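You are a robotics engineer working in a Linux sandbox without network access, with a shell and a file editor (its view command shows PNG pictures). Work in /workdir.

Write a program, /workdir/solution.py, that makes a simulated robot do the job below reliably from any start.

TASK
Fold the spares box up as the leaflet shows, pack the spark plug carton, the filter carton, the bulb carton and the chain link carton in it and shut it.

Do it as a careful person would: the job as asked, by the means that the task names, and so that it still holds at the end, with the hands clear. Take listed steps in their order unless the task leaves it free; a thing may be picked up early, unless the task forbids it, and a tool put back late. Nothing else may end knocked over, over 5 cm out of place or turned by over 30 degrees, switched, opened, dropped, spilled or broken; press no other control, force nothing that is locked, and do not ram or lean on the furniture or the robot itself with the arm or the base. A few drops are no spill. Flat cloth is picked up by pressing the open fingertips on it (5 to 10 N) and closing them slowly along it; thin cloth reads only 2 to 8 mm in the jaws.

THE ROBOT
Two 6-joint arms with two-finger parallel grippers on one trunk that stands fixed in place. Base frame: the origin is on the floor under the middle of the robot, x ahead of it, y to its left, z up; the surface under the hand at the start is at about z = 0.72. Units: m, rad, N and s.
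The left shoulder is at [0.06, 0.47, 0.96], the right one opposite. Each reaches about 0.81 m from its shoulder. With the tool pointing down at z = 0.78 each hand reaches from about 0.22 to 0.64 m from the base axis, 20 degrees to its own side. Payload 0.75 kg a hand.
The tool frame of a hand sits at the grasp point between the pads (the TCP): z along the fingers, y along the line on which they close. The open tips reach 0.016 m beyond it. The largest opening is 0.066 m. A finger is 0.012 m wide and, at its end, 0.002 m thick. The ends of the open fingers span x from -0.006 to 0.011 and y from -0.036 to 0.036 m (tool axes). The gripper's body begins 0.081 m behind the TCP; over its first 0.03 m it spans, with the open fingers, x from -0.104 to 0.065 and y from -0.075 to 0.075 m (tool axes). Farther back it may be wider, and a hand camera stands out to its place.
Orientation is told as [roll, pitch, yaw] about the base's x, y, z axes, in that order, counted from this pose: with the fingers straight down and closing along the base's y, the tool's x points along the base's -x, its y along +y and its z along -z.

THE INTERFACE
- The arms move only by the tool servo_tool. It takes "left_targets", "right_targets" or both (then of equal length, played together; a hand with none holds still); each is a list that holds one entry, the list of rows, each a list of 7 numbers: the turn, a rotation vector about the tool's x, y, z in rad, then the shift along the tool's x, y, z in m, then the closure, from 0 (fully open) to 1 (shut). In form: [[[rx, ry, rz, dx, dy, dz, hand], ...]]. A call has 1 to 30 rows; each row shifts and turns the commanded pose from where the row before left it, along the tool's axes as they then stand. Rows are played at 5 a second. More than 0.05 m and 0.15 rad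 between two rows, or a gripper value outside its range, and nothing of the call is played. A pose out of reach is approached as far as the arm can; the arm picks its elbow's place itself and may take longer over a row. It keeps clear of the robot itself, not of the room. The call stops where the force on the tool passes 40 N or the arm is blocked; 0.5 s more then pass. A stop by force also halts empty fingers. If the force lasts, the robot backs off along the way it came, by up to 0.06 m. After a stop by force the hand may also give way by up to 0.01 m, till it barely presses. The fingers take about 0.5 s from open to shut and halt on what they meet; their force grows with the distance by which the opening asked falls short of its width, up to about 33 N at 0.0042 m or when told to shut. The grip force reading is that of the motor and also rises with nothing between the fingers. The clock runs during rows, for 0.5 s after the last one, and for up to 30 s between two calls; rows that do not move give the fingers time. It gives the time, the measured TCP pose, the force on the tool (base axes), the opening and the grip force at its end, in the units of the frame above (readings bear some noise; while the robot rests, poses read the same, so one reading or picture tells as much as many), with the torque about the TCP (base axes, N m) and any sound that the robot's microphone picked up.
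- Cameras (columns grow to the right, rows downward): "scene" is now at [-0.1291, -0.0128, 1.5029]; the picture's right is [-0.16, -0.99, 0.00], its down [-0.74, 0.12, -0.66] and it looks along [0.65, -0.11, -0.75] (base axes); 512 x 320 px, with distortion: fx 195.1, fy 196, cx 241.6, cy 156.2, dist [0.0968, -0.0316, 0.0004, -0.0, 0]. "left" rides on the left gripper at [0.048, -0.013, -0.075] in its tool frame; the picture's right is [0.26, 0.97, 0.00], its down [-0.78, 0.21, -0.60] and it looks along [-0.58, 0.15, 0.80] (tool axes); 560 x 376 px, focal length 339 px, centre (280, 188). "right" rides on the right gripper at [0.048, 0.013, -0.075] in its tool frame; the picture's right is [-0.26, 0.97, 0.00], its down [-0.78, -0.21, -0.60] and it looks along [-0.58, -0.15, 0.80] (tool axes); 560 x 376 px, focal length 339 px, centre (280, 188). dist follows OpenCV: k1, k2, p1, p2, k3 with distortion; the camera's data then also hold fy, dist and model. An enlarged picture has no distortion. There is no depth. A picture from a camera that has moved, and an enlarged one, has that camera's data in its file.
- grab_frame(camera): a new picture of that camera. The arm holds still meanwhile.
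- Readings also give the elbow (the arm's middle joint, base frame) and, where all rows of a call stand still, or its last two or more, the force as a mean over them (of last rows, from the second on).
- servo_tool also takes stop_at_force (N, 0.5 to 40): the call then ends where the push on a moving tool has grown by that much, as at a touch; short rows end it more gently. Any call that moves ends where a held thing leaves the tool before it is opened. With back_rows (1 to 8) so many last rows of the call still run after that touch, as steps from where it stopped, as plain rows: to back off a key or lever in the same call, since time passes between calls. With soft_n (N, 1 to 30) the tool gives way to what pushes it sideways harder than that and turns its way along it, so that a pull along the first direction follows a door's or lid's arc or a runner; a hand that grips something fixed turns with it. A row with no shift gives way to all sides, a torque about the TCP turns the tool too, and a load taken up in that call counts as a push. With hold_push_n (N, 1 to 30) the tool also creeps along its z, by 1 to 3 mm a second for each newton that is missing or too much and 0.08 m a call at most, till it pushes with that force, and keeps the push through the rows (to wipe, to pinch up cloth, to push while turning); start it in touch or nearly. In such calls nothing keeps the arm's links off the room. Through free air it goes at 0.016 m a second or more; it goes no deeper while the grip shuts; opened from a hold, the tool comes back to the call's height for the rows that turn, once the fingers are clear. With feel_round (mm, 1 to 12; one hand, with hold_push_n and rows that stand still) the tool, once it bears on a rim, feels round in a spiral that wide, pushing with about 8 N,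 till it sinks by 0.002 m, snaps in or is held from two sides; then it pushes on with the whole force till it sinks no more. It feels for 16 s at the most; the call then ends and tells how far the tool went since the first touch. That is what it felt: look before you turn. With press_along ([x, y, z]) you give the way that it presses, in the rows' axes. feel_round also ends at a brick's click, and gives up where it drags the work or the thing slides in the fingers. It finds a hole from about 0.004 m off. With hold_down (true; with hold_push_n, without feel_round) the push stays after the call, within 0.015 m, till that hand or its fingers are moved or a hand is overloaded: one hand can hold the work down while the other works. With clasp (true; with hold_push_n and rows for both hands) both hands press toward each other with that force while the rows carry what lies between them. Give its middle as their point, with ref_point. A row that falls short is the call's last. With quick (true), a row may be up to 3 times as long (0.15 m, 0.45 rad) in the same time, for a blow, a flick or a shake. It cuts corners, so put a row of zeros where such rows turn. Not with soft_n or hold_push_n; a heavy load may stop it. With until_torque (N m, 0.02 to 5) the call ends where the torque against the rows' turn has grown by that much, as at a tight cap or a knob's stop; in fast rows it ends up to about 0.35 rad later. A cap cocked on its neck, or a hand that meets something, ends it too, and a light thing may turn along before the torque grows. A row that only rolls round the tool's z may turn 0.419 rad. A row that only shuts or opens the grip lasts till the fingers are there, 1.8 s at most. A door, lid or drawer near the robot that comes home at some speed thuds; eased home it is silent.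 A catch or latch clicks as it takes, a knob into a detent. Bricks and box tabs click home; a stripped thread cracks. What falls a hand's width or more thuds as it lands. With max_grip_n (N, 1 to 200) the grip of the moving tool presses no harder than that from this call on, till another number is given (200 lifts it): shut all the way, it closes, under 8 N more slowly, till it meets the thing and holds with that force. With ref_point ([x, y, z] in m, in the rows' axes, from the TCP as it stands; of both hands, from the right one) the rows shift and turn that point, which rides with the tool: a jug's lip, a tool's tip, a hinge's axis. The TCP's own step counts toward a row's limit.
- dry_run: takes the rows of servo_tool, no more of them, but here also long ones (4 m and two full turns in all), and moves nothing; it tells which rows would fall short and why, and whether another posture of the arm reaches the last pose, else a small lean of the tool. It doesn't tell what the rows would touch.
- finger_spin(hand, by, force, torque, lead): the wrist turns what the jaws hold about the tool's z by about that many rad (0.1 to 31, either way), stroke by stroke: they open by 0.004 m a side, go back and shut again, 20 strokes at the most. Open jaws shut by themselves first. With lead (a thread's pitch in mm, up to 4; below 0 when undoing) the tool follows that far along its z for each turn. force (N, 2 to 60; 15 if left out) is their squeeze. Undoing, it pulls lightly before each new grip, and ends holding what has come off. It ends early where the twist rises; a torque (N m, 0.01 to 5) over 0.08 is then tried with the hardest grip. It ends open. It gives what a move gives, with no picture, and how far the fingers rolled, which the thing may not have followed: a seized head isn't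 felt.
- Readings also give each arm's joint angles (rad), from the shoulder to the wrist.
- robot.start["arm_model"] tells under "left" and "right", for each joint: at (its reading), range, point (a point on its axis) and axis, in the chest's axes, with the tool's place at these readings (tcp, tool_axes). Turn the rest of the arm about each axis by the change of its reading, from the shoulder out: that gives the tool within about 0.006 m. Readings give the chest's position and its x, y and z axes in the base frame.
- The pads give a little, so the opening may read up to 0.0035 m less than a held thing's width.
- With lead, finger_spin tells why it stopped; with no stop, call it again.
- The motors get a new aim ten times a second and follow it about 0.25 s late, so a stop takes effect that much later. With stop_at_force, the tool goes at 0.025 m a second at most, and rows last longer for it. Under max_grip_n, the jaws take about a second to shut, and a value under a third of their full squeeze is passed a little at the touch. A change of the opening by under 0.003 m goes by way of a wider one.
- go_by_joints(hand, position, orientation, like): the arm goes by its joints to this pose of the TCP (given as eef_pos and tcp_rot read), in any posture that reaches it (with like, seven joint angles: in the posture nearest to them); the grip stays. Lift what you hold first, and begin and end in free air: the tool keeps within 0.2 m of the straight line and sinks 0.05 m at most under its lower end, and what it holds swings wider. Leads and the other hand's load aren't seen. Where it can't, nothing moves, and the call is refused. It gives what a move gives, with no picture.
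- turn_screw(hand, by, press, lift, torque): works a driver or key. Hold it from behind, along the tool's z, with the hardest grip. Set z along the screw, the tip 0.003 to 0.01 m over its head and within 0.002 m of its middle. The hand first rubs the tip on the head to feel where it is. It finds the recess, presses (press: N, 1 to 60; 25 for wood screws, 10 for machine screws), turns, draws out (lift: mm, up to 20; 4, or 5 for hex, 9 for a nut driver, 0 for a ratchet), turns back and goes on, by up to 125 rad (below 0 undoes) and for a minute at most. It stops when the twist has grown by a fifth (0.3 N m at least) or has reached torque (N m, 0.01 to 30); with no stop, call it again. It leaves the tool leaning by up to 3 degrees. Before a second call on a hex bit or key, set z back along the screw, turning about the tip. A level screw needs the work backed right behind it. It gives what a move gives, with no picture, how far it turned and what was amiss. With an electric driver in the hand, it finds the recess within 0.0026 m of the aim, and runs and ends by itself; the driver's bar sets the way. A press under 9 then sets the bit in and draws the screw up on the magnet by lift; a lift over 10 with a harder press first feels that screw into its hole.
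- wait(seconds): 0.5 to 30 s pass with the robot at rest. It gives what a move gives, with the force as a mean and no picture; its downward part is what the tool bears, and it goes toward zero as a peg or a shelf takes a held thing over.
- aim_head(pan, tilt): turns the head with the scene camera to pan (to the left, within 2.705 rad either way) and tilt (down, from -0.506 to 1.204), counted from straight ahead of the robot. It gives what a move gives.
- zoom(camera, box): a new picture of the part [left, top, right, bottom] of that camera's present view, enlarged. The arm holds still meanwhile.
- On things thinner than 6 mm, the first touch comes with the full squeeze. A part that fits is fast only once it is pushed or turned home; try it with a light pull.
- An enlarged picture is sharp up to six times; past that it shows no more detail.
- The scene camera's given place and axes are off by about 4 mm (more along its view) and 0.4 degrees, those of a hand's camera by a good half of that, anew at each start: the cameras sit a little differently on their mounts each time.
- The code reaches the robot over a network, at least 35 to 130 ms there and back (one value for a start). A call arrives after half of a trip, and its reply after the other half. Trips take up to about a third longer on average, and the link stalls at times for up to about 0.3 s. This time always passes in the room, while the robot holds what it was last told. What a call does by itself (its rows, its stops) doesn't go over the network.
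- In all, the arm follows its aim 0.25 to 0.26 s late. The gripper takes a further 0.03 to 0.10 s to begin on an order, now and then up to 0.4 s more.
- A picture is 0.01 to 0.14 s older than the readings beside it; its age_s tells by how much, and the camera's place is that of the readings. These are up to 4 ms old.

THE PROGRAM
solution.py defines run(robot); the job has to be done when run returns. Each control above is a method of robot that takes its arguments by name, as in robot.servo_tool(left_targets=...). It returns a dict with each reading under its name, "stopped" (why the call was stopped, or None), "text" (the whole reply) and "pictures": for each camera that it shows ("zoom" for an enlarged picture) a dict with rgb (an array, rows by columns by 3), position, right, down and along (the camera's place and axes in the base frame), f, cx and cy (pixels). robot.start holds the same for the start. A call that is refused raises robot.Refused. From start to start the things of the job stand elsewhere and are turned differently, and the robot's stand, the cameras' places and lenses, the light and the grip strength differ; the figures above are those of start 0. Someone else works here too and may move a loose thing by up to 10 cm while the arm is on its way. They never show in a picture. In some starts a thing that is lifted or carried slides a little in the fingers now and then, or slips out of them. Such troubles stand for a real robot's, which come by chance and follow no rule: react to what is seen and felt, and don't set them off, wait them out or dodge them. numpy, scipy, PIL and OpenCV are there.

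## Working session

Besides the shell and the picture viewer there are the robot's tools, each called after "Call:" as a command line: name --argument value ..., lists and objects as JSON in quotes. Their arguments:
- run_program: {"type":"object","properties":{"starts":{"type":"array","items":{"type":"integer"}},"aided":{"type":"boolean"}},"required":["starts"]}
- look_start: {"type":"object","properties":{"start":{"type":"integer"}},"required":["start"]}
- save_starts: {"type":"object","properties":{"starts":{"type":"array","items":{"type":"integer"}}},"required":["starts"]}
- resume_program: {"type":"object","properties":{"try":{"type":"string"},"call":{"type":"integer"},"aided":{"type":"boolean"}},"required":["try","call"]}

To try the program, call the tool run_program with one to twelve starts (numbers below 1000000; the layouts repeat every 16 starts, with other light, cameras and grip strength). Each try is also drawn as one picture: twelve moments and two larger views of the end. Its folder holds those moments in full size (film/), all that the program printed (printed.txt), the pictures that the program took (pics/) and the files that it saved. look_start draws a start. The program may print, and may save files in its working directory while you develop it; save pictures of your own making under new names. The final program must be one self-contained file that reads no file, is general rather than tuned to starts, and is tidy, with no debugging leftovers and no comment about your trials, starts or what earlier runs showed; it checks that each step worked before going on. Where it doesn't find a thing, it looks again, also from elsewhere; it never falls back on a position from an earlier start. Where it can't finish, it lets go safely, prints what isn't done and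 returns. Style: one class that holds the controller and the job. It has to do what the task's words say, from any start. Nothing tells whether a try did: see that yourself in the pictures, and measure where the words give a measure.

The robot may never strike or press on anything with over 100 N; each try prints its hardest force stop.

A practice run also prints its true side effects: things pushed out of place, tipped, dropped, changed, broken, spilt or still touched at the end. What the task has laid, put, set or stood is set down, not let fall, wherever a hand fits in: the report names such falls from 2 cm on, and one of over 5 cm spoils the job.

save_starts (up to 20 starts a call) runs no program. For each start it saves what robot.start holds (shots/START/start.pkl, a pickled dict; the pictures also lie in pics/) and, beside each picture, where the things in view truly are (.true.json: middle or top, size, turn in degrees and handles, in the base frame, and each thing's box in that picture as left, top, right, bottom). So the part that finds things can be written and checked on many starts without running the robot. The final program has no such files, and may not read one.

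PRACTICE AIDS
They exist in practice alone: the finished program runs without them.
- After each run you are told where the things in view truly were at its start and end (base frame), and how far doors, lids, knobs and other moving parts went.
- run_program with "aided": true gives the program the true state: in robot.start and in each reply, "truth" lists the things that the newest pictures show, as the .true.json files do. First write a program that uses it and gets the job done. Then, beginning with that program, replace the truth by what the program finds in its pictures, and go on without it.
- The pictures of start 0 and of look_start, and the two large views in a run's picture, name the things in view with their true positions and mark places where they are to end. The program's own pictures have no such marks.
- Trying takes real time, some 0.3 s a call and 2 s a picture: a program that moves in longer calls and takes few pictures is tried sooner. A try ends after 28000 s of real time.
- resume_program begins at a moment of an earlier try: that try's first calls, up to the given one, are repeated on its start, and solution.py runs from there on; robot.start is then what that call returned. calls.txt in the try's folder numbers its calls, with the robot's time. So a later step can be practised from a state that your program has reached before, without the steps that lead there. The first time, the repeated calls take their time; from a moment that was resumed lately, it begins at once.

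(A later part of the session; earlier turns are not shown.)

```bash
cd /workdir && cat src/c_vision.py src/d_plan.py
```

```text
    # ---- Seeing ----

    def view(self, camera, picture):
        axes = np.stack([picture['right'], picture['down'], picture['along']], 1)
        place = pose(1000 * np.array(picture['position']), Rotation.from_matrix(axes).as_matrix())
        if camera != 'scene':
            place = np.linalg.inv(self.read_tcp(camera)) @ place
        return View(camera, np.asarray(picture['rgb'], np.float32), picture['f'],
                    np.array([picture['cx'], picture['cy']]) - 0.5,
                    {arm: self.read_joints(arm) for arm in ARMS}, place)

    def hand_view(self, arm):
        return self.view(arm, self.robot.grab_frame(camera=arm)['pictures'][arm])

    def scene_view(self, point, width):
        """An enlarged scene picture round a point, about `width` mm across."""
        scene, size = self.scene, np.array(self.scene['rgb'].shape[1::-1])
        ray = np.asarray(point) / 1000 - scene['position']
        flat = np.array([ray @ scene['right'], ray @ scene['down']]) / (ray @ scene['along'])
        flat *= 1 + scene['dist'][0] * (flat @ flat) + scene['dist'][1] * (flat @ flat) ** 2
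        half = size / 2 * min(1.0, width * scene['f'] / (1000 * (ray @ scene['along']) * size[0]))
        middle = np.clip(flat * [scene['f'], scene['fy']] + [scene['cx'], scene['cy']], half, size - half)
        box = np.r_[middle - half, middle + half].tolist()
        return self.view('scene', self.robot.zoom(camera='scene', box=box)['pictures']['zoom'])

    def top_view(self, view, low, high, height, cell):
        """The picture laid on a level plane; rows run along x and columns along y."""
        x, y = np.meshgrid(np.arange(low[0], high[0], cell), np.arange(low[1], high[1], cell), indexing='ij')
        points = np.stack([x, y, np.full_like(x, BENCH_Z + height)], -1)
        return sample(view.rgb, project(view, camera_pose(view, self.estimate), points))

    def match_blank(self, view, middle, reach, yaws):
        """Best match of the flat blank's outline near a place: its score and x, y, yaw."""
        cell, radius = 3.0, 104
        low = np.asarray(middle) - reach - radius * cell
        top = cv2.GaussianBlur(self.top_view(view, low, 2 * np.asarray(middle) - low, CARD, cell), (3, 3), 0.7)
        gx, gy = (np.nan_to_num(np.gradient(np.log(top + 20), axis=k)) for k in (0, 1))
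        energy = (gx * gx + gy * gy).sum(2) + 0.01
        field = np.dstack([(gx * gx - gy * gy).sum(2) / energy, (2 * gx * gy).sum(2) / energy])
        field = cv2.GaussianBlur(field.astype(np.float32), (0, 0), 0.8)
        cut = MARK_BEYOND < 0
        best = (-1.0, None)
        for yaw in yaws:
            cells = np.round(MARK_POINT[cut] @ about([0, 0, 1], yaw).T / cell).astype(int) + radius
            twice = 2 * (bearing(MARK_NORMAL[cut].T) + yaw)
            template = np.zeros((2 * radius + 1, 2 * radius + 1, 2), np.float32)
            template[cells[:, 0], cells[:, 1]] = np.stack([cos(twice), sin(twice)], 1)
            scores = cv2.matchTemplate(field, template, cv2.TM_CCORR) / cut.sum()
            if scores.max() > best[0]:
                best = scores.max(), np.r_[low + cell * (np.array(np.unravel_index(scores.argmax(), scores.shape))
                                                         + radius), yaw]
        return best

    def seen_marks(self, view, estimate):
        """The edge marks that a view should show: their numbers, blank places, pixels and pixel normals."""
        frames, camera = panel_frames(estimate), camera_pose(view, estimate)
        eyes = np.einsum('nji,nj->ni', frames[:, :3, :3], camera[:3, 3] - frames[:, :3, 3])
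        facing = np.sign(eyes[:, 2] - CARD / 2)
        bent = np.einsum('ni,ni->n', frames[MARK_OWNER, :3, 2], frames[MARK_BEYOND, :3, 2]) < 0.8
        numbers = np.flatnonzero((MARK_BEYOND < 0) | bent)
        owners = MARK_OWNER[numbers]
        local = MARK_POINT[numbers] + np.outer(facing[owners], [0, 0, CARD / 2])
        points = on_panels(frames, owners, local)
        seen = np.abs(unit(eyes[owners] - local)[:, 2]) > 0.1
        for k, panel in enumerate(PANELS.values()):
            there = (points - frames[k, :3, 3]) @ frames[k, :3, :3]
            behind = np.flatnonzero(seen & (facing[k] * (there[:, 2] - CARD / 2) < 0) & (MARK_BEYOND[numbers] != k))
            ray = eyes[k] - there[behind]
            seen[behind] = ~within(panel.outline, there[behind] + ray * (CARD / 2 - there[behind, 2:]) / ray[:, 2:])
        pixels = project(view, camera, points)
        seen &= ((pixels > 4) & (pixels < np.array(view.rgb.shape[1::-1]) - 5)).all(1)
        numbers, owners, local, pixels = numbers[seen], owners[seen], local[seen], pixels[seen]
        along, out = (project(view, camera, on_panels(frames, owners, local + way)) - pixels
                      for way in (np.cross(MARK_NORMAL[numbers], [0, 0, 1]), MARK_NORMAL[numbers]))
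        normals = unit(along[:, ::-1] * [1, -1] + 1e-9)
        return numbers, local, pixels, normals * np.sign((normals * out).sum(1))[:, None]

    def find_edges(self, view, estimate, reach):
        """Look for an edge up to `reach` pixels either side of each mark."""
        numbers, local, pixels, normals = self.seen_marks(view, estimate)
        if not len(numbers):
            return numbers, local, pixels, normals
        offsets = np.arange(-reach - 1.5, reach + 1.6, 0.5)
        profile = np.log(sample(view.rgb, pixels[:, None] + offsets[:, None] * normals[:, None]) + 60)
        change = profile[:, 2:] - profile[:, :-2]
        inside = np.isfinite(change).all((1, 2))
        change = np.nan_to_num(change)
        away = (change[..., 0] < 0) | (change[..., 2] > 2 * change[..., 0])
        strength = np.linalg.norm(change, axis=2) * away
        rows, peak = np.arange(len(numbers)), 1 + strength[:, 1:-1].argmax(1)
        before, top, after = (strength[rows, peak + k] for k in (-1, 0, 1))
        shift = offsets[peak + 1] + np.clip((before - after) / np.minimum(4 * (before - 2 * top + after), -1e-6), -0.5, 0.5)
        good = inside & (top > 0.06)
        return numbers[good], local[good], (pixels + shift[:, None] * normals)[good], normals[good]

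    @staticmethod
    def misfit(views, edges, estimate):
        frames = panel_frames(estimate)
        return np.concatenate([
            ((project(view, camera_pose(view, estimate), on_panels(frames, MARK_OWNER[numbers], local)) - pixels)
             * normals).sum(1) for view, (numbers, local, pixels, normals) in zip(views, edges)])

    def adjust(self, views, edges, estimate, prior, spread, scale):
        """Robust least squares on the entries of the estimate that have a spread."""
        free = np.flatnonzero(spread)
        estimate = estimate.copy()
        for _ in range(2):
            misfit = self.misfit(views, edges, estimate)
            slopes = np.stack([(self.misfit(views, edges, estimate + np.eye(ESTIMATE_SIZE)[k] * spread[k] * 1e-3)
                                - misfit) / 1e-3 for k in free], 1)
            off, step = (estimate - prior)[free] / spread[free], np.zeros(len(free))
            for _ in range(6):
                weighted = slopes.T * (0.4 / max(scale, 1) ** 2 / (1 + ((misfit + slopes @ step) / scale) ** 2))
                step = -np.linalg.solve(weighted @ slopes + np.eye(len(free)), weighted @ misfit + off)
            estimate[free] += step * spread[free]
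        return estimate

    def fit(self, views, prior, spread, reaches=(8, 5, 3, 2)):
        estimate = prior
        for reach in reaches:
            edges = [self.find_edges(view, estimate, reach) for view in views]
            estimate = self.adjust(views, edges, estimate, prior, spread, reach / 4)
        return estimate, edges

    def blank_edges(self, view):
        """The flat blank's edges in a view whose camera may be far from where it is thought to be."""
        guess, spread = self.estimate.copy(), np.zeros(ESTIMATE_SIZE)
        guess[PLACE] = self.match_blank(view, guess[:2], 36, guess[2] + np.arange(-8, 8.1, 1))[1]
        spread[MOUNT[view.camera]] = [0.05] * 3 + [10] * 3
        return self.fit([view], guess, spread, (12, 8, 5, 3, 2))[1][0]

    def find_blank(self):
        """Find the flat blank with the scene camera."""
        view = self.scene_view([400, -180, BENCH_Z], 900)
        score, self.estimate[PLACE] = self.match_blank(view, [380, -180], 230, np.arange(0, 360, 2.0))
        return score

    def calibrate(self, views):
        """Work out joint offsets, camera mounts and the blank's place from views of the flat blank."""
        edges = [self.blank_edges(view) for view in views]
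        prior, spread = np.zeros(ESTIMATE_SIZE), np.zeros(ESTIMATE_SIZE)
        prior[PLACE], spread[PLACE] = self.estimate[PLACE], [30, 30, 5]
        spread[MOUNT['scene']] = [0.007] * 3 + [4, 4, 8]
        for arm in ARMS:
            spread[OFFSETS[arm]] = [0.005, 0.005, 0.007, 0.03, 0.03, 0.04]
            spread[MOUNT[arm]] = [0.004] * 3 + [2.2] * 3
        for scale in (20, 4, 1, 0.5):
            self.estimate = self.adjust(views, edges, self.estimate, prior, spread, scale)
        return edges

    def find_rectangle(self, view, image, frame, size, guess, spans):
        """Where a rectangle that stands in `frame` on the bench is brightest against its surroundings."""
        rings = np.array([[*(np.array(size) / 2 + out) * side, 0] for out in (-24, -12, -3, 3, 12, 24)
                          for t in np.linspace(-1, 1, 15) for side in ((t, 1), (t, -1), (1, t), (-1, t))])
        weights, camera = np.repeat([2.0, -2], len(rings) // 2) / len(rings), camera_pose(view, self.estimate)

        def contrast(places):
            return np.nan_to_num(sample(image, project(view, camera, carry(standing(places) @ frame, rings)))) @ weights

        return search(contrast, np.array(guess), spans, 11)

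    def find_room(self):
        """Find the bench, the leaflet on it, and where the pale table that is level with it begins."""
        view = self.scene_view([520, -30, BENCH_Z + 40], 1500)
        rgb = cv2.GaussianBlur(view.rgb, (0, 0), 0.8) + 8
        warmth = np.clip(np.log(rgb[..., 0] / rgb[..., 2]), 0.1, 0.5)
        light = rgb[..., 2] / np.percentile(rgb[..., 2], 97)
        place, _ = self.find_rectangle(view, warmth, np.eye(4), BENCH, [460, -80, 45], [200, 200, 25])
        self.bench = standing(place)
        length, depth, height = LEAFLET
        face = pose([0, depth / 4, height / 2], about([1, 0, 0], bearing([-depth / 2, height])))
        place, contrast = self.find_rectangle(view, np.clip(light, 0.4, 0.85) - warmth, face, (length, np.hypot(depth / 2, height)),
                                              [*carry(self.bench, [280, -90, 0])[:2], place[2]], [140, 140, 20])
        self.leaflet = standing(place)
        along = np.arange(-BENCH[0] / 2, 50, 10)
        strip = carry(self.bench, grid(along, np.arange(-330, -229, 20), [0])).reshape(len(along), -1, 3)
        shade = np.nan_to_num(np.median(sample(light, project(view, camera_pose(view, self.estimate), strip)), 1))
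        steps = [np.median(shade[k:k + 12]) + shade[k] - shade[k - 5:k].mean() - shade[k - 2] for k in range(5, len(along) - 6)]
        self.table_from = along[5 + np.argmax(steps)] if max(steps) > 0.3 else np.inf
        return contrast

    def carton_outline(self, view, name, area, size):
        """Pixels on the hull of a carton's colour within an area; None if there is too little of it."""
        rgb = np.log(cv2.GaussianBlur(view.rgb, (0, 0), 0.7) + 8)
        tint, own = rgb[..., ::2] - rgb[..., 1:2] - WOOD_COLOUR, CARTONS[name][1] - WOOD_COLOUR
        share = tint @ own / (own @ own)
        camera = camera_pose(view, self.estimate)
        rays = np.dstack([(np.dstack(np.indices(share.shape)[::-1]) - view.centre) / view.f, np.ones_like(share)])
        depth = (BENCH_Z + 22 - camera[2, 3]) / np.minimum(rays @ camera[2, :3], -0.05)
        there = (np.abs(seen_from(area, carry(camera, depth[..., None] * rays))[..., :2]) < np.array(size) / 2).all(2)
        mask = (share > 0.5) & (unit(tint + 1e-6) @ unit(own) > 0.92) & there
        patch = largest_patch(cv2.morphologyEx(mask.astype(np.uint8), cv2.MORPH_CLOSE, np.ones((9, 9))))
        if ((depth[patch] / view.f) ** 2).sum() > 200:
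            return cv2.convexHull(np.argwhere(patch)[:, ::-1].copy())[:, 0]

    def fit_carton(self, name, views, area, size, bases=(0,)):
        """The carton, on one of its sides and at one of some heights, that best explains its outlines in views."""
        ways = np.stack([cos(np.arange(0, 360, 10)), sin(np.arange(0, 360, 10))])
        seen = [(view, camera_pose(view, self.estimate), outline) for view in views
                for outline in [self.carton_outline(view, name, area, size)] if outline is not None]
        if not seen:
            return None

        def match(stance, base, places):
            points, total = carry(standing(places), corners(stance) + [0, 0, base]), 0
            for view, camera, outline in seen:
                over = (outline @ ways).max(0) + 0.3 - (project(view, camera, points) @ ways).max(1)
                over *= seen_from(camera, points[0, 0])[2] / view.f
                total -= np.where(over > 0, over, np.log1p(np.abs(over))).mean(1) / len(seen)
            return total

        view, camera, outline = seen[0]
        ray = camera[:3, :3] @ [*((outline.min(0) + outline.max(0)) / 2 - view.centre) / view.f, 1]
        fits = []
        for order, doubt in (((0, 1, 2), 0), ((0, 2, 1), 0.35), ((1, 2, 0), 0.5)):
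            for base in bases:
                stance = np.array(CARTONS[name][0], float)[list(order)]
                guess = np.r_[(camera[:3, 3] + ray * (BENCH_Z + base + stance[2] / 2 - camera[2, 3]) / ray[2])[:2], 0]
                place, score = search(partial(match, stance, base), guess, [18, 18, 90], 6, 4)
                fits.append((score - doubt - base / 50, Carton(standing(place) @ shifted(0, 0, base), stance)))
        return max(fits, key=lambda fit: fit[0])[1]

    # ---- Finding room ----

    def clearance(self, points, without=()):
        """Least distance of points from the leaflet and the cartons that lie about."""
        x, y, z = np.moveaxis(seen_from(self.leaflet, points), -1, 0)
        length, depth, height = LEAFLET * [0.5, 0.5, 1]
        gaps = [np.maximum(np.abs(x) - length, (np.abs(y) * height + (z - height) * depth) / np.hypot(depth, height))]
        for name, carton in self.cartons.items():
            if name not in without:
                gaps.append(block_gap(seen_from(carton.frame, points), carton.size * [-0.5, -0.5, -1],
                                      carton.size * [0.5, 0.5, 1]))
        return np.min(gaps, 0).min(-1)

    def footing(self, points):
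        """How far points lie, at the least, inside the edge of the bench and of the table beside it."""
        u, v, _ = np.moveaxis(seen_from(self.bench, points), -1, 0)
        bench = np.minimum(BENCH[0] / 2 - np.abs(u), BENCH[1] / 2 - np.abs(v))
        return np.maximum(bench, np.minimum(u - self.table_from, BENCH[1] / 2 - v)).min(-1)

    def ease(self, arm, goals, frames, without=()):
        """How much room an arm has left for goals carried by each frame, as they are and flipped."""
        result = []
        for flip in (0, 1):
            turned = placed(np.eye(4), goals, flip)
            q = solve_arm(arm, frames[:, None] @ np.array([goal.pose for goal in turned]))
            q[..., 5] = np.unwrap(q[..., 5])
            room = 100 * np.minimum(q - EASY[0], EASY[1] - q).min((1, 2))
            cloud = np.vstack([hand_cloud(goal) for goal in turned])
            cloud = cloud[np.unique(np.round(cloud / 16), axis=0, return_index=True)[1]] if len(frames) > 50 else cloud
            for part in np.array_split(np.flatnonzero(room > -10), 1 + (room > -10).sum() // 300):
                points = carry(frames[part], cloud)
                room[part] = np.min([room[part], body_gap(points) - 21, self.clearance(points, without) - 3], 0)
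            result.append(room)
        return np.stack(result, 1)

    def ease_of(self, strokes, places):
        """How much room there is for some strokes with the box at each of some places."""
        return np.min([self.ease(arm, goals, standing(places), self.inside()).max(1) for arm, goals in by_arm(strokes).items()], 0)

    def box_points(self):
        """Points along the edges of the box as it is folded now, in its own frame."""
        points = on_panels(panel_frames(self.estimate), MARK_OWNER[::5], MARK_POINT[::5])
        return seen_from(box_frame(self.estimate), points)

    def space(self, places):
        """How far the box would be from other things at each of some places."""
        points = carry(standing(places), self.box_points())
        return np.minimum(self.clearance(points, self.inside()), body_gap(points))

    def inside(self):
        """The names of the cartons that lie in the box."""
        return [name for name, carton in self.cartons.items()
                if (np.abs(seen_from(box_frame(self.estimate), carton.frame[:3, 3])[:2]) < (80, 62)).all()]

    def room_for(self, task, places):
        """How much room there is for the best way to do a task, with the box at each of some places."""
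        room = self.footing(carry(standing(places), FLOOR_RESTS + task.rests)) + 10
        firm = room > 0
        if firm.any():
            room[firm] = np.minimum(room[firm], np.max([self.ease_of(way, places[firm]) for way in task.ways], 0))
        return room

    def stations(self, stages, turns):
        """Places for the box, best first, where as much as can be of the coming stages of tasks can be done."""
        here = self.estimate[PLACE]
        places = grid(np.arange(290, 620, 18), np.arange(-500, 0, 18), here[2] + turns)
        places = places[self.footing(carry(standing(places), FLOOR_RESTS)) > 0]
        places = places[self.space(places) > 18]
        done, room, open_to = np.zeros(len(places)), np.full(len(places), 22.0), np.arange(len(places))
        for stage in stages:
            rooms = np.array([self.room_for(task, places[open_to]) for task in stage])
            done[open_to] += (rooms > 7).sum(0)
            room[open_to] = np.minimum(room[open_to], np.where(rooms > 7, rooms, 99).min(0))
            open_to = open_to[(rooms > 7).all(0)]
        off_bench = np.abs(seen_from(self.bench, standing(places)[:, :3, 3])[:, 1]) - 120
        merit = (12 * done + room - np.linalg.norm((places - here) / [50, 50, 25], axis=1)
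                 - np.maximum(off_bench, 0) / 20 - np.maximum(340 - places[:, 0], 0) / 8)
        return places[done > 0][np.argsort(-merit[done > 0])]

    def holds(self):
        """The ways to take hold of the box as it is now: goals that come to it, the hold, and what the jaws read."""
        def by_wall(frame, angle, width):
            come = [astride(frame, arc(angle, 48) + (0, up), 0, 40) for up in (62, -6)] + [astride(frame, arc(angle, 22), 0, 40)]
            return come, astride(frame, (0, 19), 0, 0), width

        ways = [by_wall(crease(('side', side)), self.angle(('side', side)), ONE_CARD)
                for side in (1, -1) if self.angle(('side', side)) > 55]
        if self.front_is_shut():
            ways.append(by_wall(crease('front') @ pose([-3.5, 0, 0], np.eye(3)), 90, DOUBLE_WALL))
        for closing in () if ways else (0, 90):
            spot = partial(touch, axes=hand_axes(closing), opening=OPEN)
            ways.append(([spot(np.array([-30, -30, up])) for up in (110, 15, 2)], spot(np.array([-30, -30, 0]), press=10), None))
        return ways

    def haul(self, target):
        """Strokes that take the box to a place without brushing anything; None if there are none."""
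        here, frame = self.estimate[PLACE], box_frame(self.estimate)
        share = np.linspace(0, 1, 8 + int(abs(target[2] - here[2]) / 8))[:, None]
        for bow in (0, 70, 140):
            path = here + share * (target - here) - bow * np.sin(np.pi * share) * self.bench[:3, 0]
            space = self.space(path)
            if space.min() < min(space[0] - 2, 12):
                continue
            shifts, ways = np.linalg.inv(frame) @ standing(path), []
            for come, hold, width in self.holds():
                lifted = [placed(pose([0, 0, 2], np.eye(3)) @ shift, [hold])[0] for shift in shifts]
                ways.append([Stroke(come, 130), Stroke([hold], 50, rest=3, width=width), Stroke(lifted, 80, width=width),
                             Stroke(placed(shifts[-1], [hold, come[-1]] + come[::-1]), 130)])
            rooms = [self.ease_of(way, here[None])[0] for way in ways]
            if max(rooms) > 1:
                return ways[np.argmax(np.minimum(rooms, 25))]

    def outlooks(self, arm, point, distance, leans=(0,)):
        """Goals within easy reach from which a hand's camera sees a point between the open fingers."""
        hands = [hand_axes(closing, toward, lean) for lean in leans for toward in range(0, 360, 60 if lean else 360)
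                 for closing in range(0, 360, 20)]
        goals = [Goal(pose(point - distance * axes @ SIGHT[arm], axes)) for axes in hands]
        return [goal for goal in goals if self.ease(arm, [goal], np.eye(4)[None])[0, 0] > 15]
```

```bash
cd /workdir && cat src/e_moves.py src/f_job.py
```

```text
    # ---- Hand work on the box, as strokes in the box's frame ----

    @staticmethod
    def pry_side(side):
        """Pinch a flat back ear between its free edge and the slit beside it, and roll it up with its side."""
        at = partial(astride, crease(('side', side), 86))
        caught = -43 / 34
        return [Stroke([at((57, 110), -8, 60, 1), at((57, 14), -8, 60, 1)], 150),
                Stroke([at((57, -1.4), -8, 60, 1), at((57, -1.4), -8, 60, 1, 5), at((44, -1.4), -8, 60, 1, 5),
                        at((-13, 0.4), -2, 60, -1, 10), at((-13, 0.4), -2, 60, -1, 19)], 50),
                Stroke([at((2.4, 0.4), -2, 34, caught, 18)], 150, rest=3, width=(37, 52)),
                Stroke([at((2.4, 0.4), 20, 34, caught, 16), at((2.4, 1.4), 53, 34, caught, 10)], 50),
                Stroke([at((2.4, 2.4), 53, 60, -1), at((-2, 30), 45, OPEN, -1), at((-2, 100), 0, OPEN, -1)])]

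    @staticmethod
    def bend_flap(name, angle, top, back=0.0):
        """Grip a side, a wing or the tuck by its free edge and fold it to `top`, from where it springs back."""
        kind = name if name == 'tuck' else name[0]
        along, length, depth = {'side': (0, 47.6, 23.6), 'wing': (199, 39.4, 12), 'tuck': (0, 38.7, 12)}[kind]
        flat = partial(astride, crease(name, along))
        raised = partial(astride, hinged('back', back) @ crease(name, along))
        radius, rest = length - depth, sprung(top)
        if angle < 15:
            def under(fold, opening, up=0, out=0):
                return raised(arc(fold, length) - arc(40, depth - out) + (0, up - CARD / 2), -50, opening, 1)

            grip = 40
            come = [under(angle, 36, 90, 35), under(angle, 36, -2, 35), under(angle, 36, -10, 6)]
            shut = [under(fold, depth * np.tan(np.radians(grip - fold)) + slack)
                    for fold, slack in ((angle, 14), (angle, 4), (20, 3))]
        else:
            grip = max(angle, 55)
            come = [raised(arc(angle, length + out) + (0, up), grip - 90, 40) for out, up in ((10, 80), (-2, 18), (-10, 0))]
            shut = [raised(arc((angle + grip) / 2, min(radius + 4, length - 12)), grip - 90, 22)]
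        return [Stroke(come),
                Stroke(shut + [raised(arc(grip, radius), grip - 90, 0)], 45, rest=3, width=ONE_CARD),
                Stroke([flat(arc(fold, radius), fold - 90, 0, 0, 3) for fold in np.linspace(grip + 8, top, 7)], 60, hold=SETTING),
                Stroke([flat(arc(fold, radius), fold - 90, 0) for fold in np.linspace(top, rest, 4)[1:]]
                       + [raised(arc(rest, radius + out), rest - 90, opening)
                          for out, opening in ((0, 0), (0, 30), (0, 30), (75, 30))], 75)]

    @staticmethod
    def fold_ear(side, end):
        """With one fingertip pinning the floor, sweep an ear in with the other and pinch it there."""
        outward, inward, top = np.array([0.0, end, 0]), np.array([-side, 0.0, 0]), 146

        def along(fold):
            return sin(fold) * inward + cos(fold) * outward

        def at(fold, opening, height, press=0, tilt=4, lean=0):
            pin = [side * 86.6, end * 68.4, height] + 44 * along(top) - 1.5 * along(top - 90)
            slant = -tilt * along(fold - 90) - lean * along(fold)
            return touch(pin, hand_axes(bearing(along(fold - 90)), bearing(slant), np.linalg.norm(slant)), opening, -1, press)

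        sweep = ((60, 66, 4, 20), (80, 60, 4, 14), (100, 48, 5, 8), (120, 34, 5, 0), (136, 20, 4, 0), (top + 3, 4, 2, 0))
        return [Stroke([at(44, OPEN, 110, lean=20), at(44, OPEN, 14, lean=20)], 150),
                Stroke([at(44, OPEN, 3.5, lean=20), at(44, OPEN, 3.5, 24, lean=20)], 50),
                Stroke([at(fold, opening, 2 + lean / 14, 24, tilt, lean) for fold, opening, tilt, lean in sweep],
                       80, rest=1, hold=SETTING),
                Stroke([at(top - 8, 24, 2, 14), at(top - 20, 46, 2, 14), at(top - 36, OPEN, 2, 12),
                        at(top - 36, OPEN, 4), at(top - 36, OPEN, 110)])]

    @staticmethod
    def tip_tray(come, grip, width, wall, top, press):
        """Crease a wall by tipping the tray over it while it lies on the bench."""
        def tipped(angles, force):
            return [Goal(hinged(wall, -angle) @ grip.pose, 0, np.array([0, 0, -force, 0, 0, 0])) for angle in angles]

        angles = np.linspace(0, top, int(top / 10) + 2)
        return [Stroke(come, 150), Stroke([come[-1]._replace(opening=0)], rest=3, width=width),
                Stroke(tipped(angles, press), 80, hold=SETTING), Stroke(tipped(angles[::-1], press / 2), 80),
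                Stroke(come[-1:] + come[::-1], 150)]

    def crease_front(self, side, ear):
        hinge, along = np.array([side * 86.6, 68.4, 0]), np.array([-side * sin(ear), cos(ear), 0])
        come = [touch(hinge + 38 * along + [0, 0, height], hand_axes(bearing(along) + 90), 40) for height in (110, 24)]
        return self.tip_tray(come, touch(hinge + [-38 * side, 0, 24], hand_axes(-90 * side), 0), ONE_CARD, 'front', 90, 5)

    def crease_back(self, top, press):
        come = [astride(crease('front'), (-3.5, height), 0, 40) for height in (110, 22)]
        return self.tip_tray(come, come[-1], DOUBLE_WALL, 'back', top, press)

    @staticmethod
    def roll_front(front, rim, inner):
        """Roll the inner wall over the ears, push it down with the fingertips and pinch it home."""
        at = partial(astride, crease('front'))

        def spot(folds, radius, skin=0.0):
            a, b, c = np.cumsum(folds)
            return arc(a, 48) + arc(b, 6.9) + arc(c, radius, skin)

        def holding(folds, opening, radius=20, up=0, press=0):
            return at(spot(folds, radius) + (0, up), min(sum(folds) - 90, 66), opening, 0, press)

        def pushing(folds, lean, opening, finger, slip):
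            radius, press = (20, 6) if finger > 0 else (34, 4)
            return at(spot(folds, radius, CARD / 2) - (slip, 0), lean, opening, finger, press)

        now = (front, rim, inner)
        roll = [holding(folds, 0, press=press) for folds, press in
                (((70, 5, 5), 3), ((87, 12, 12), 4), ((89, 16, 15), 14), ((90, 28, 20), 14), ((90, 46, 20), 14))
                if folds[1] >= min(rim, 28)]
        push = [pushing((90, fold, 20), lean, opening, 1, slip) for fold, lean, opening, slip in
                ((48, 66, 10, 0), (52, 56, 30, 1), (58, 41, 38, 2), (68, 15, 38, 3), (74, -8, 34, 3))]
        swap = [pushing((90, 74, 20), -8, 14, 1, 3), pushing((90, 74, 20), 4, 14, 1, 3),
                pushing((90, 76, 20), 16, 14, -1, 4), pushing((90, 76, 20), 16, 56, -1, 5)]
        down = [pushing((89, 84, 20), 8, 56, -1, 6), pushing((89, 92, 24), 0, 50, -1, 6), pushing((89, 95, 33), 0, 38, -1, 6)]
        pinch = [at((-3, up), 0, opening, 1) for opening, up in ((34.5, 26), (31, 24), (27.5, 22), (27.5, 4), (27.5, 4))]
        return [Stroke([holding(now, 44, 62, 30), holding(now, 44, 54), holding(now, 44)]),
                Stroke([holding(now, 0)], rest=3, width=ONE_CARD),
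                Stroke(roll, 55, rest=1), Stroke(push, 55, rest=1), Stroke(swap, 55, rest=1),
                Stroke(down + pinch + [at((-11, 6), 0, 0)], 55, rest=4, width=DOUBLE_WALL),
                Stroke([at((-9, 5), 0, 0), at((-9, 4), 8, 0, 0, 5)], 55, rest=1, hold=SETTING),
                Stroke([at((-10, 14), 0, 20), at((-24, 16), 0, OPEN), at((-24, 110), 0, OPEN)], 150)]

    @staticmethod
    def press_rim(force):
        """Press on the front wall's rim, so that the tabs go home in their slots."""
        def at(height, press=0):
            return touch(np.array([0, -68.0, height]), hand_axes(0), 20, 0, press)

        return [Stroke([at(110), at(62)]), Stroke([at(52), at(51, force)], 40, rest=3), Stroke([at(53), at(110)])]

    @staticmethod
    def shut_lid(slope, tuck):
        """The right hand sweeps the lid up and backs the back wall; the left pinches the tuck in and presses."""
        front, back = partial(astride, crease('front')), partial(astride, crease('back'))

        def on_lid(lid, point, lean, *rest):
            return astride(hinged('back', 89.5) @ hinged('lid', lid) @ crease('tuck'), point, lean - 89 - lid, *rest)

        def pinching(lid, fold, lean, opening=None, clear=0):
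            point = arc(fold, 26, CARD / 2)
            return on_lid(lid, point + (clear, 0), lean, opening or (point[1] + CARD / 2) / sin(lean + 91 - lid), -1)

        def pressing(lid, lean, opening, press=0):
            return on_lid(lid, (-26, -CARD / 2), lean, opening, 1, press)

        def sweeping(radius, angle, up=0, lean=-55):
            return back(arc(angle, radius) + (0, up), lean, OPEN, -1)

        left = partial(Stroke, speed=60, rest=1, arm='left')
        return [left([front(point, -45, 0) for point in ((25, 110), (25, 25), (5, 25))], speed=100),
                Stroke([sweeping(260, slope - 4), sweeping(165, slope - 7)]),
                Stroke([sweeping(165, slope), sweeping(160, 60), sweeping(150, 80), sweeping(140, 96)], 80),
                Stroke([sweeping(75, 120, 48, -52), sweeping(60, 137, 48, -48), back((2, 31), -45, OPEN, 1)], 60),
                left([front((30, 30), -45, 0), front((30, 150), -30, 0), pinching(42, tuck, 22, 54, 6),
                      pinching(53, tuck, 22, 54, 6)]),
                left([pinching(55, 75, 22, 46, 2), pinching(56, 90, 22, 40), pinching(58, 113, 22)]),
                left([pinching(68, 113, 26), pinching(78, 109, 34)]),
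                left([pressing(79, 20, 44), pressing(79, 15, 60), pressing(91, 15, 60, 6)], hold=SETTING),
                Stroke([back((30, 60), -45, OPEN, 1), back((60, 150), -45, OPEN, 1)], 150),
                left([pressing(85, 15, 60), pressing(55, 15, 60)])]

    # ---- The job ----

    def angle(self, name):
        return self.estimate[HINGE[name]]

    def front_is_shut(self):
        return self.angle('front') > 80 and self.angle('rim') + self.angle('inner') > 165

    def survey(self):
        """Find everything, and learn from the flat blank where the hands and cameras truly are."""
        for arm in ARMS:
            self.swing(arm, pose(HOME[arm], hand_axes(90)))
        self.reply = self.robot.aim_head(pan=-0.12, tilt=0.82)
        self.scene = self.robot.grab_frame(camera='scene')['pictures']['scene']
        self.find_room()
        for _ in range(3):
            self.find_blank()
            frame = box_frame(self.estimate)
            views = [self.scene_view(carry(frame, [0, 20, 0]), 600)]
            for arm, spot in (('left', [0, -70, 0]), ('right', [0, 30, 0])):
                goals = [goal for distance in (200, 280) for goal in self.outlooks(arm, carry(frame, spot), distance, (0, 25))
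                         if goal.pose[2, 3] > BENCH_Z + 130]
                for goal in self.spread_out(arm, goals, 5):
                    self.travel(arm, goal)
                    views.append(self.hand_view(arm))
                self.go_home(arm)
            views.append(self.scene_view(carry(frame, [0, 20, 0]), 600))
            self.calibrate(views)
            break
        self.find_room()
        self.find_cartons()

    def spread_out(self, arm, goals, count):
        """Some of the goals, with postures as unlike each other as can be."""
        q = solve_arm(arm, np.array([goal.pose for goal in goals]))
        chosen = [q[:, 5].argmin()]
        while len(chosen) < count:
            chosen.append(np.linalg.norm((q[:, None] - q[chosen]) * [3, 2, 1, 1, 1.5, 0.6], axis=2).min(1).argmax())
        return [goals[k] for k in sorted(chosen, key=lambda k: q[k, 5])]

    def go_home(self, arm):
        self.travel(arm, Goal(pose(HOME[arm], hand_axes(90))))

    def find_cartons(self, box_views=()):
        """Find each carton, in the box or else on the bench."""
        views = [self.scene_view(carry(self.bench, [170, 60, 0]), 900)]
        for name in CARTONS:
            carton = (self.fit_carton(name, box_views, box_frame(self.estimate), (170, 135), (CARD, CARD + 21))
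                      or self.fit_carton(name, views, self.bench, BENCH + 60))
            if not carton:
                raise Trouble(f'the {name} carton is not to be seen')
            self.cartons[name] = carton

    def look(self, focus, hinges):
        """Measure the box's place and some of its hinges, with the scene camera and the right hand's."""
        point = carry(box_frame(self.estimate), focus)
        head = unit(point[:2] - 1000 * np.array(self.scene['position'][:2]))

        def merit(goal):
            turned = np.abs(solve_arm('right', goal.pose) - self.aim['right']).max()
            return min(unit(goal.pose[:2, 3] - point[:2]) @ head, 0.4) - 0.15 * turned

        goal = max(self.outlooks('right', point, 260, (0, 12)), key=merit)
        self.travel('right', goal)
        if self.jolted['right']:
            self.swing('right', goal.pose)
        points = self.box_points()
        middle = carry(box_frame(self.estimate), (points.min(0) + points.max(0)) / 2)
        views = [self.scene_view((point + middle) / 2, 520), self.hand_view('right')]
        self.measure(views, hinges)
        return views

    def perform(self, strokes):
        """Do strokes on the box. Returns whether all went as planned; if not, the hands have let go."""
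        frame, flips = box_frame(self.estimate), {}
        for arm, goals in by_arm(strokes).items():
            flips[arm] = self.ease(arm, goals, frame[None], self.inside())[0].argmax()
            self.travel(arm, placed(frame, goals, flips[arm])[0])
        for stroke in strokes:
            free = self.go(stroke.arm, *placed(frame, stroke.goals, flips[stroke.arm]), speed=stroke.speed, rest=stroke.rest)
            if not free or stroke.width and not stroke.width[0] < self.opening(stroke.arm) < stroke.width[1]:
                for arm in flips:
                    self.rise(arm)
                return False
            time.sleep(stroke.hold)
        return True

    def make_room(self, stages):
        """Move the box to where the next of the coming tasks can be done."""
        flat = max(self.angle(('side', side)) for side in (1, -1)) <= 55
        for target in self.stations(stages, np.zeros(1) if flat else np.arange(-180, 180, 9.0))[:400]:
            strokes = self.haul(target)
            if strokes:
                if self.perform(strokes):
                    shift = standing(target) @ np.linalg.inv(box_frame(self.estimate))
                    for name in self.inside():
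                        self.cartons[name] = self.cartons[name]._replace(frame=shift @ self.cartons[name].frame)
                    self.estimate[PLACE] = target
                return self.look([0, 0, 20], [])
        raise Trouble(f'there is no room to {stages[0][0].name}')

    def folding_tasks(self):
        """What is left of the folding, as stages in the leaflet's order; within a stage the order is free."""
        angle, back = self.angle, max(self.angle('back'), 4.0)
        sides = sorted((1, -1), key=lambda s: -carry(box_frame(self.estimate), [s, 0, 0])[0])

        def bend(title, name, start, top, focus, rests, raised):
            return Task(title, [self.bend_flap(name, start, top, raised)], {name: sprung(top)}, focus, rests)

        pries = {s: Task('raise a side', [self.pry_side(s)], {('side', s): 23}, (70 * s, 0, 10), [(140 * s, 86, 0)])
                 for s in sides if angle(('side', s)) < 15}
        bends = {s: bend('fold up a side', ('side', s), max(angle(('side', s)), 15), 136, (50 * s, 0, 20), [], 0)
                 for s in sides if angle(('side', s)) < 60}
        stages = [[tasks[s]] for s in sorted(sides, key=lambda s: s in pries) for tasks in (pries, bends) if s in tasks]
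        stages.append([Task('fold in an ear', [self.fold_ear(s, end)], {(name, s): 85}, (40 * s, 35 * end, 20), [(110 * s, 80 * end, 0)])
                       for s in sides for name, end in (('front ear', -1), ('back ear', 1)) if angle((name, s)) < 68])
        if not self.front_is_shut():
            if angle('front') < 30:
                ways = [self.crease_front(s, max(angle(('back ear', s)), 68)) for s in sides]
                stages.append([Task('raise the front wall', ways, {'front': 48}, (0, -70, 30), [(0, -170, 0)])])
            ways = [self.roll_front(angle('front') if angle('front') >= 30 else 48, angle('rim'), angle('inner'))]
            shut = {'front': 90, 'rim': 80, 'inner': 100, **{(name, s): 89 for name in ('side', 'front ear') for s in sides}}
            stages.append([Task('fold the inner wall over', ways, shut, (0, -50, 30), [])])
        if angle('back') < 2.5:
            stages.append([Task('crease the back wall', [self.crease_back(40, 7)], {'back': 4.7}, (0, 110, 10), LID_RESTS)])
        stages.append([bend('fold up a wing', ('wing', s), angle(('wing', s)), 146, (40 * s, 160, 20), LID_RESTS, back)
                       for s in sides if angle(('wing', s)) < 78])
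        if angle('tuck') < 58:
            stages.append([bend('fold up the tuck', 'tuck', angle('tuck'), 118, (0, 200, 20), LID_RESTS, back)])
        if angle('back') < 28:
            stages.append([Task('raise the back wall', [self.crease_back(88, 5)], {'back': 37, 'lid': 7}, (0, 90, 50), LID_RESTS)])
        return [stage for stage in stages if stage]

    @staticmethod
    def packing_tasks(names):
        """These stand for the packing when room is sought: the left hand must reach each carton's place."""
        return [Task(f'pack the {name} carton',
                     [[Stroke([touch(np.array([*CARTONS[name][2], 13]), hand_axes(0, -90, lean), 36)], arm='left')]
                      for lean in (15, 25)], {}, (0, 0, 20), []) for name in names]

    def shutting_task(self):
        slope = self.angle('back') + 0.7 * self.angle('lid') if self.angle('back') >= 28 else 42
        return Task('shut the lid', [self.shut_lid(slope, max(self.angle('tuck'), 58))],
                    {'back': 89, 'lid': 90, 'tuck': 89}, (0, 0, 50), [])

    def attempt(self, stages):
        """Do a task of the first stage if there is room for one here, else move the box."""
        here = self.estimate[None, PLACE]
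        tasks = [task for task in stages[0] if self.room_for(task, here)[0] > 0]
        if not tasks:
            return self.make_room(stages)
        task = min(tasks, key=lambda task: self.room_for(task, here)[0])
        if self.perform(max(task.ways, key=lambda way: self.ease_of(way, here)[0])):
            for name, angle in task.outcome.items():
                self.estimate[HINGE[name]] = angle
        self.look(task.focus, task.outcome)

    def fold_box(self):
        for _ in range(45):
            stages = self.folding_tasks()
            if not stages:
                return
            self.attempt(stages + [self.packing_tasks(CARTONS), [self.shutting_task()]])
        raise Trouble(f'could not {stages[0][0].name}')
```

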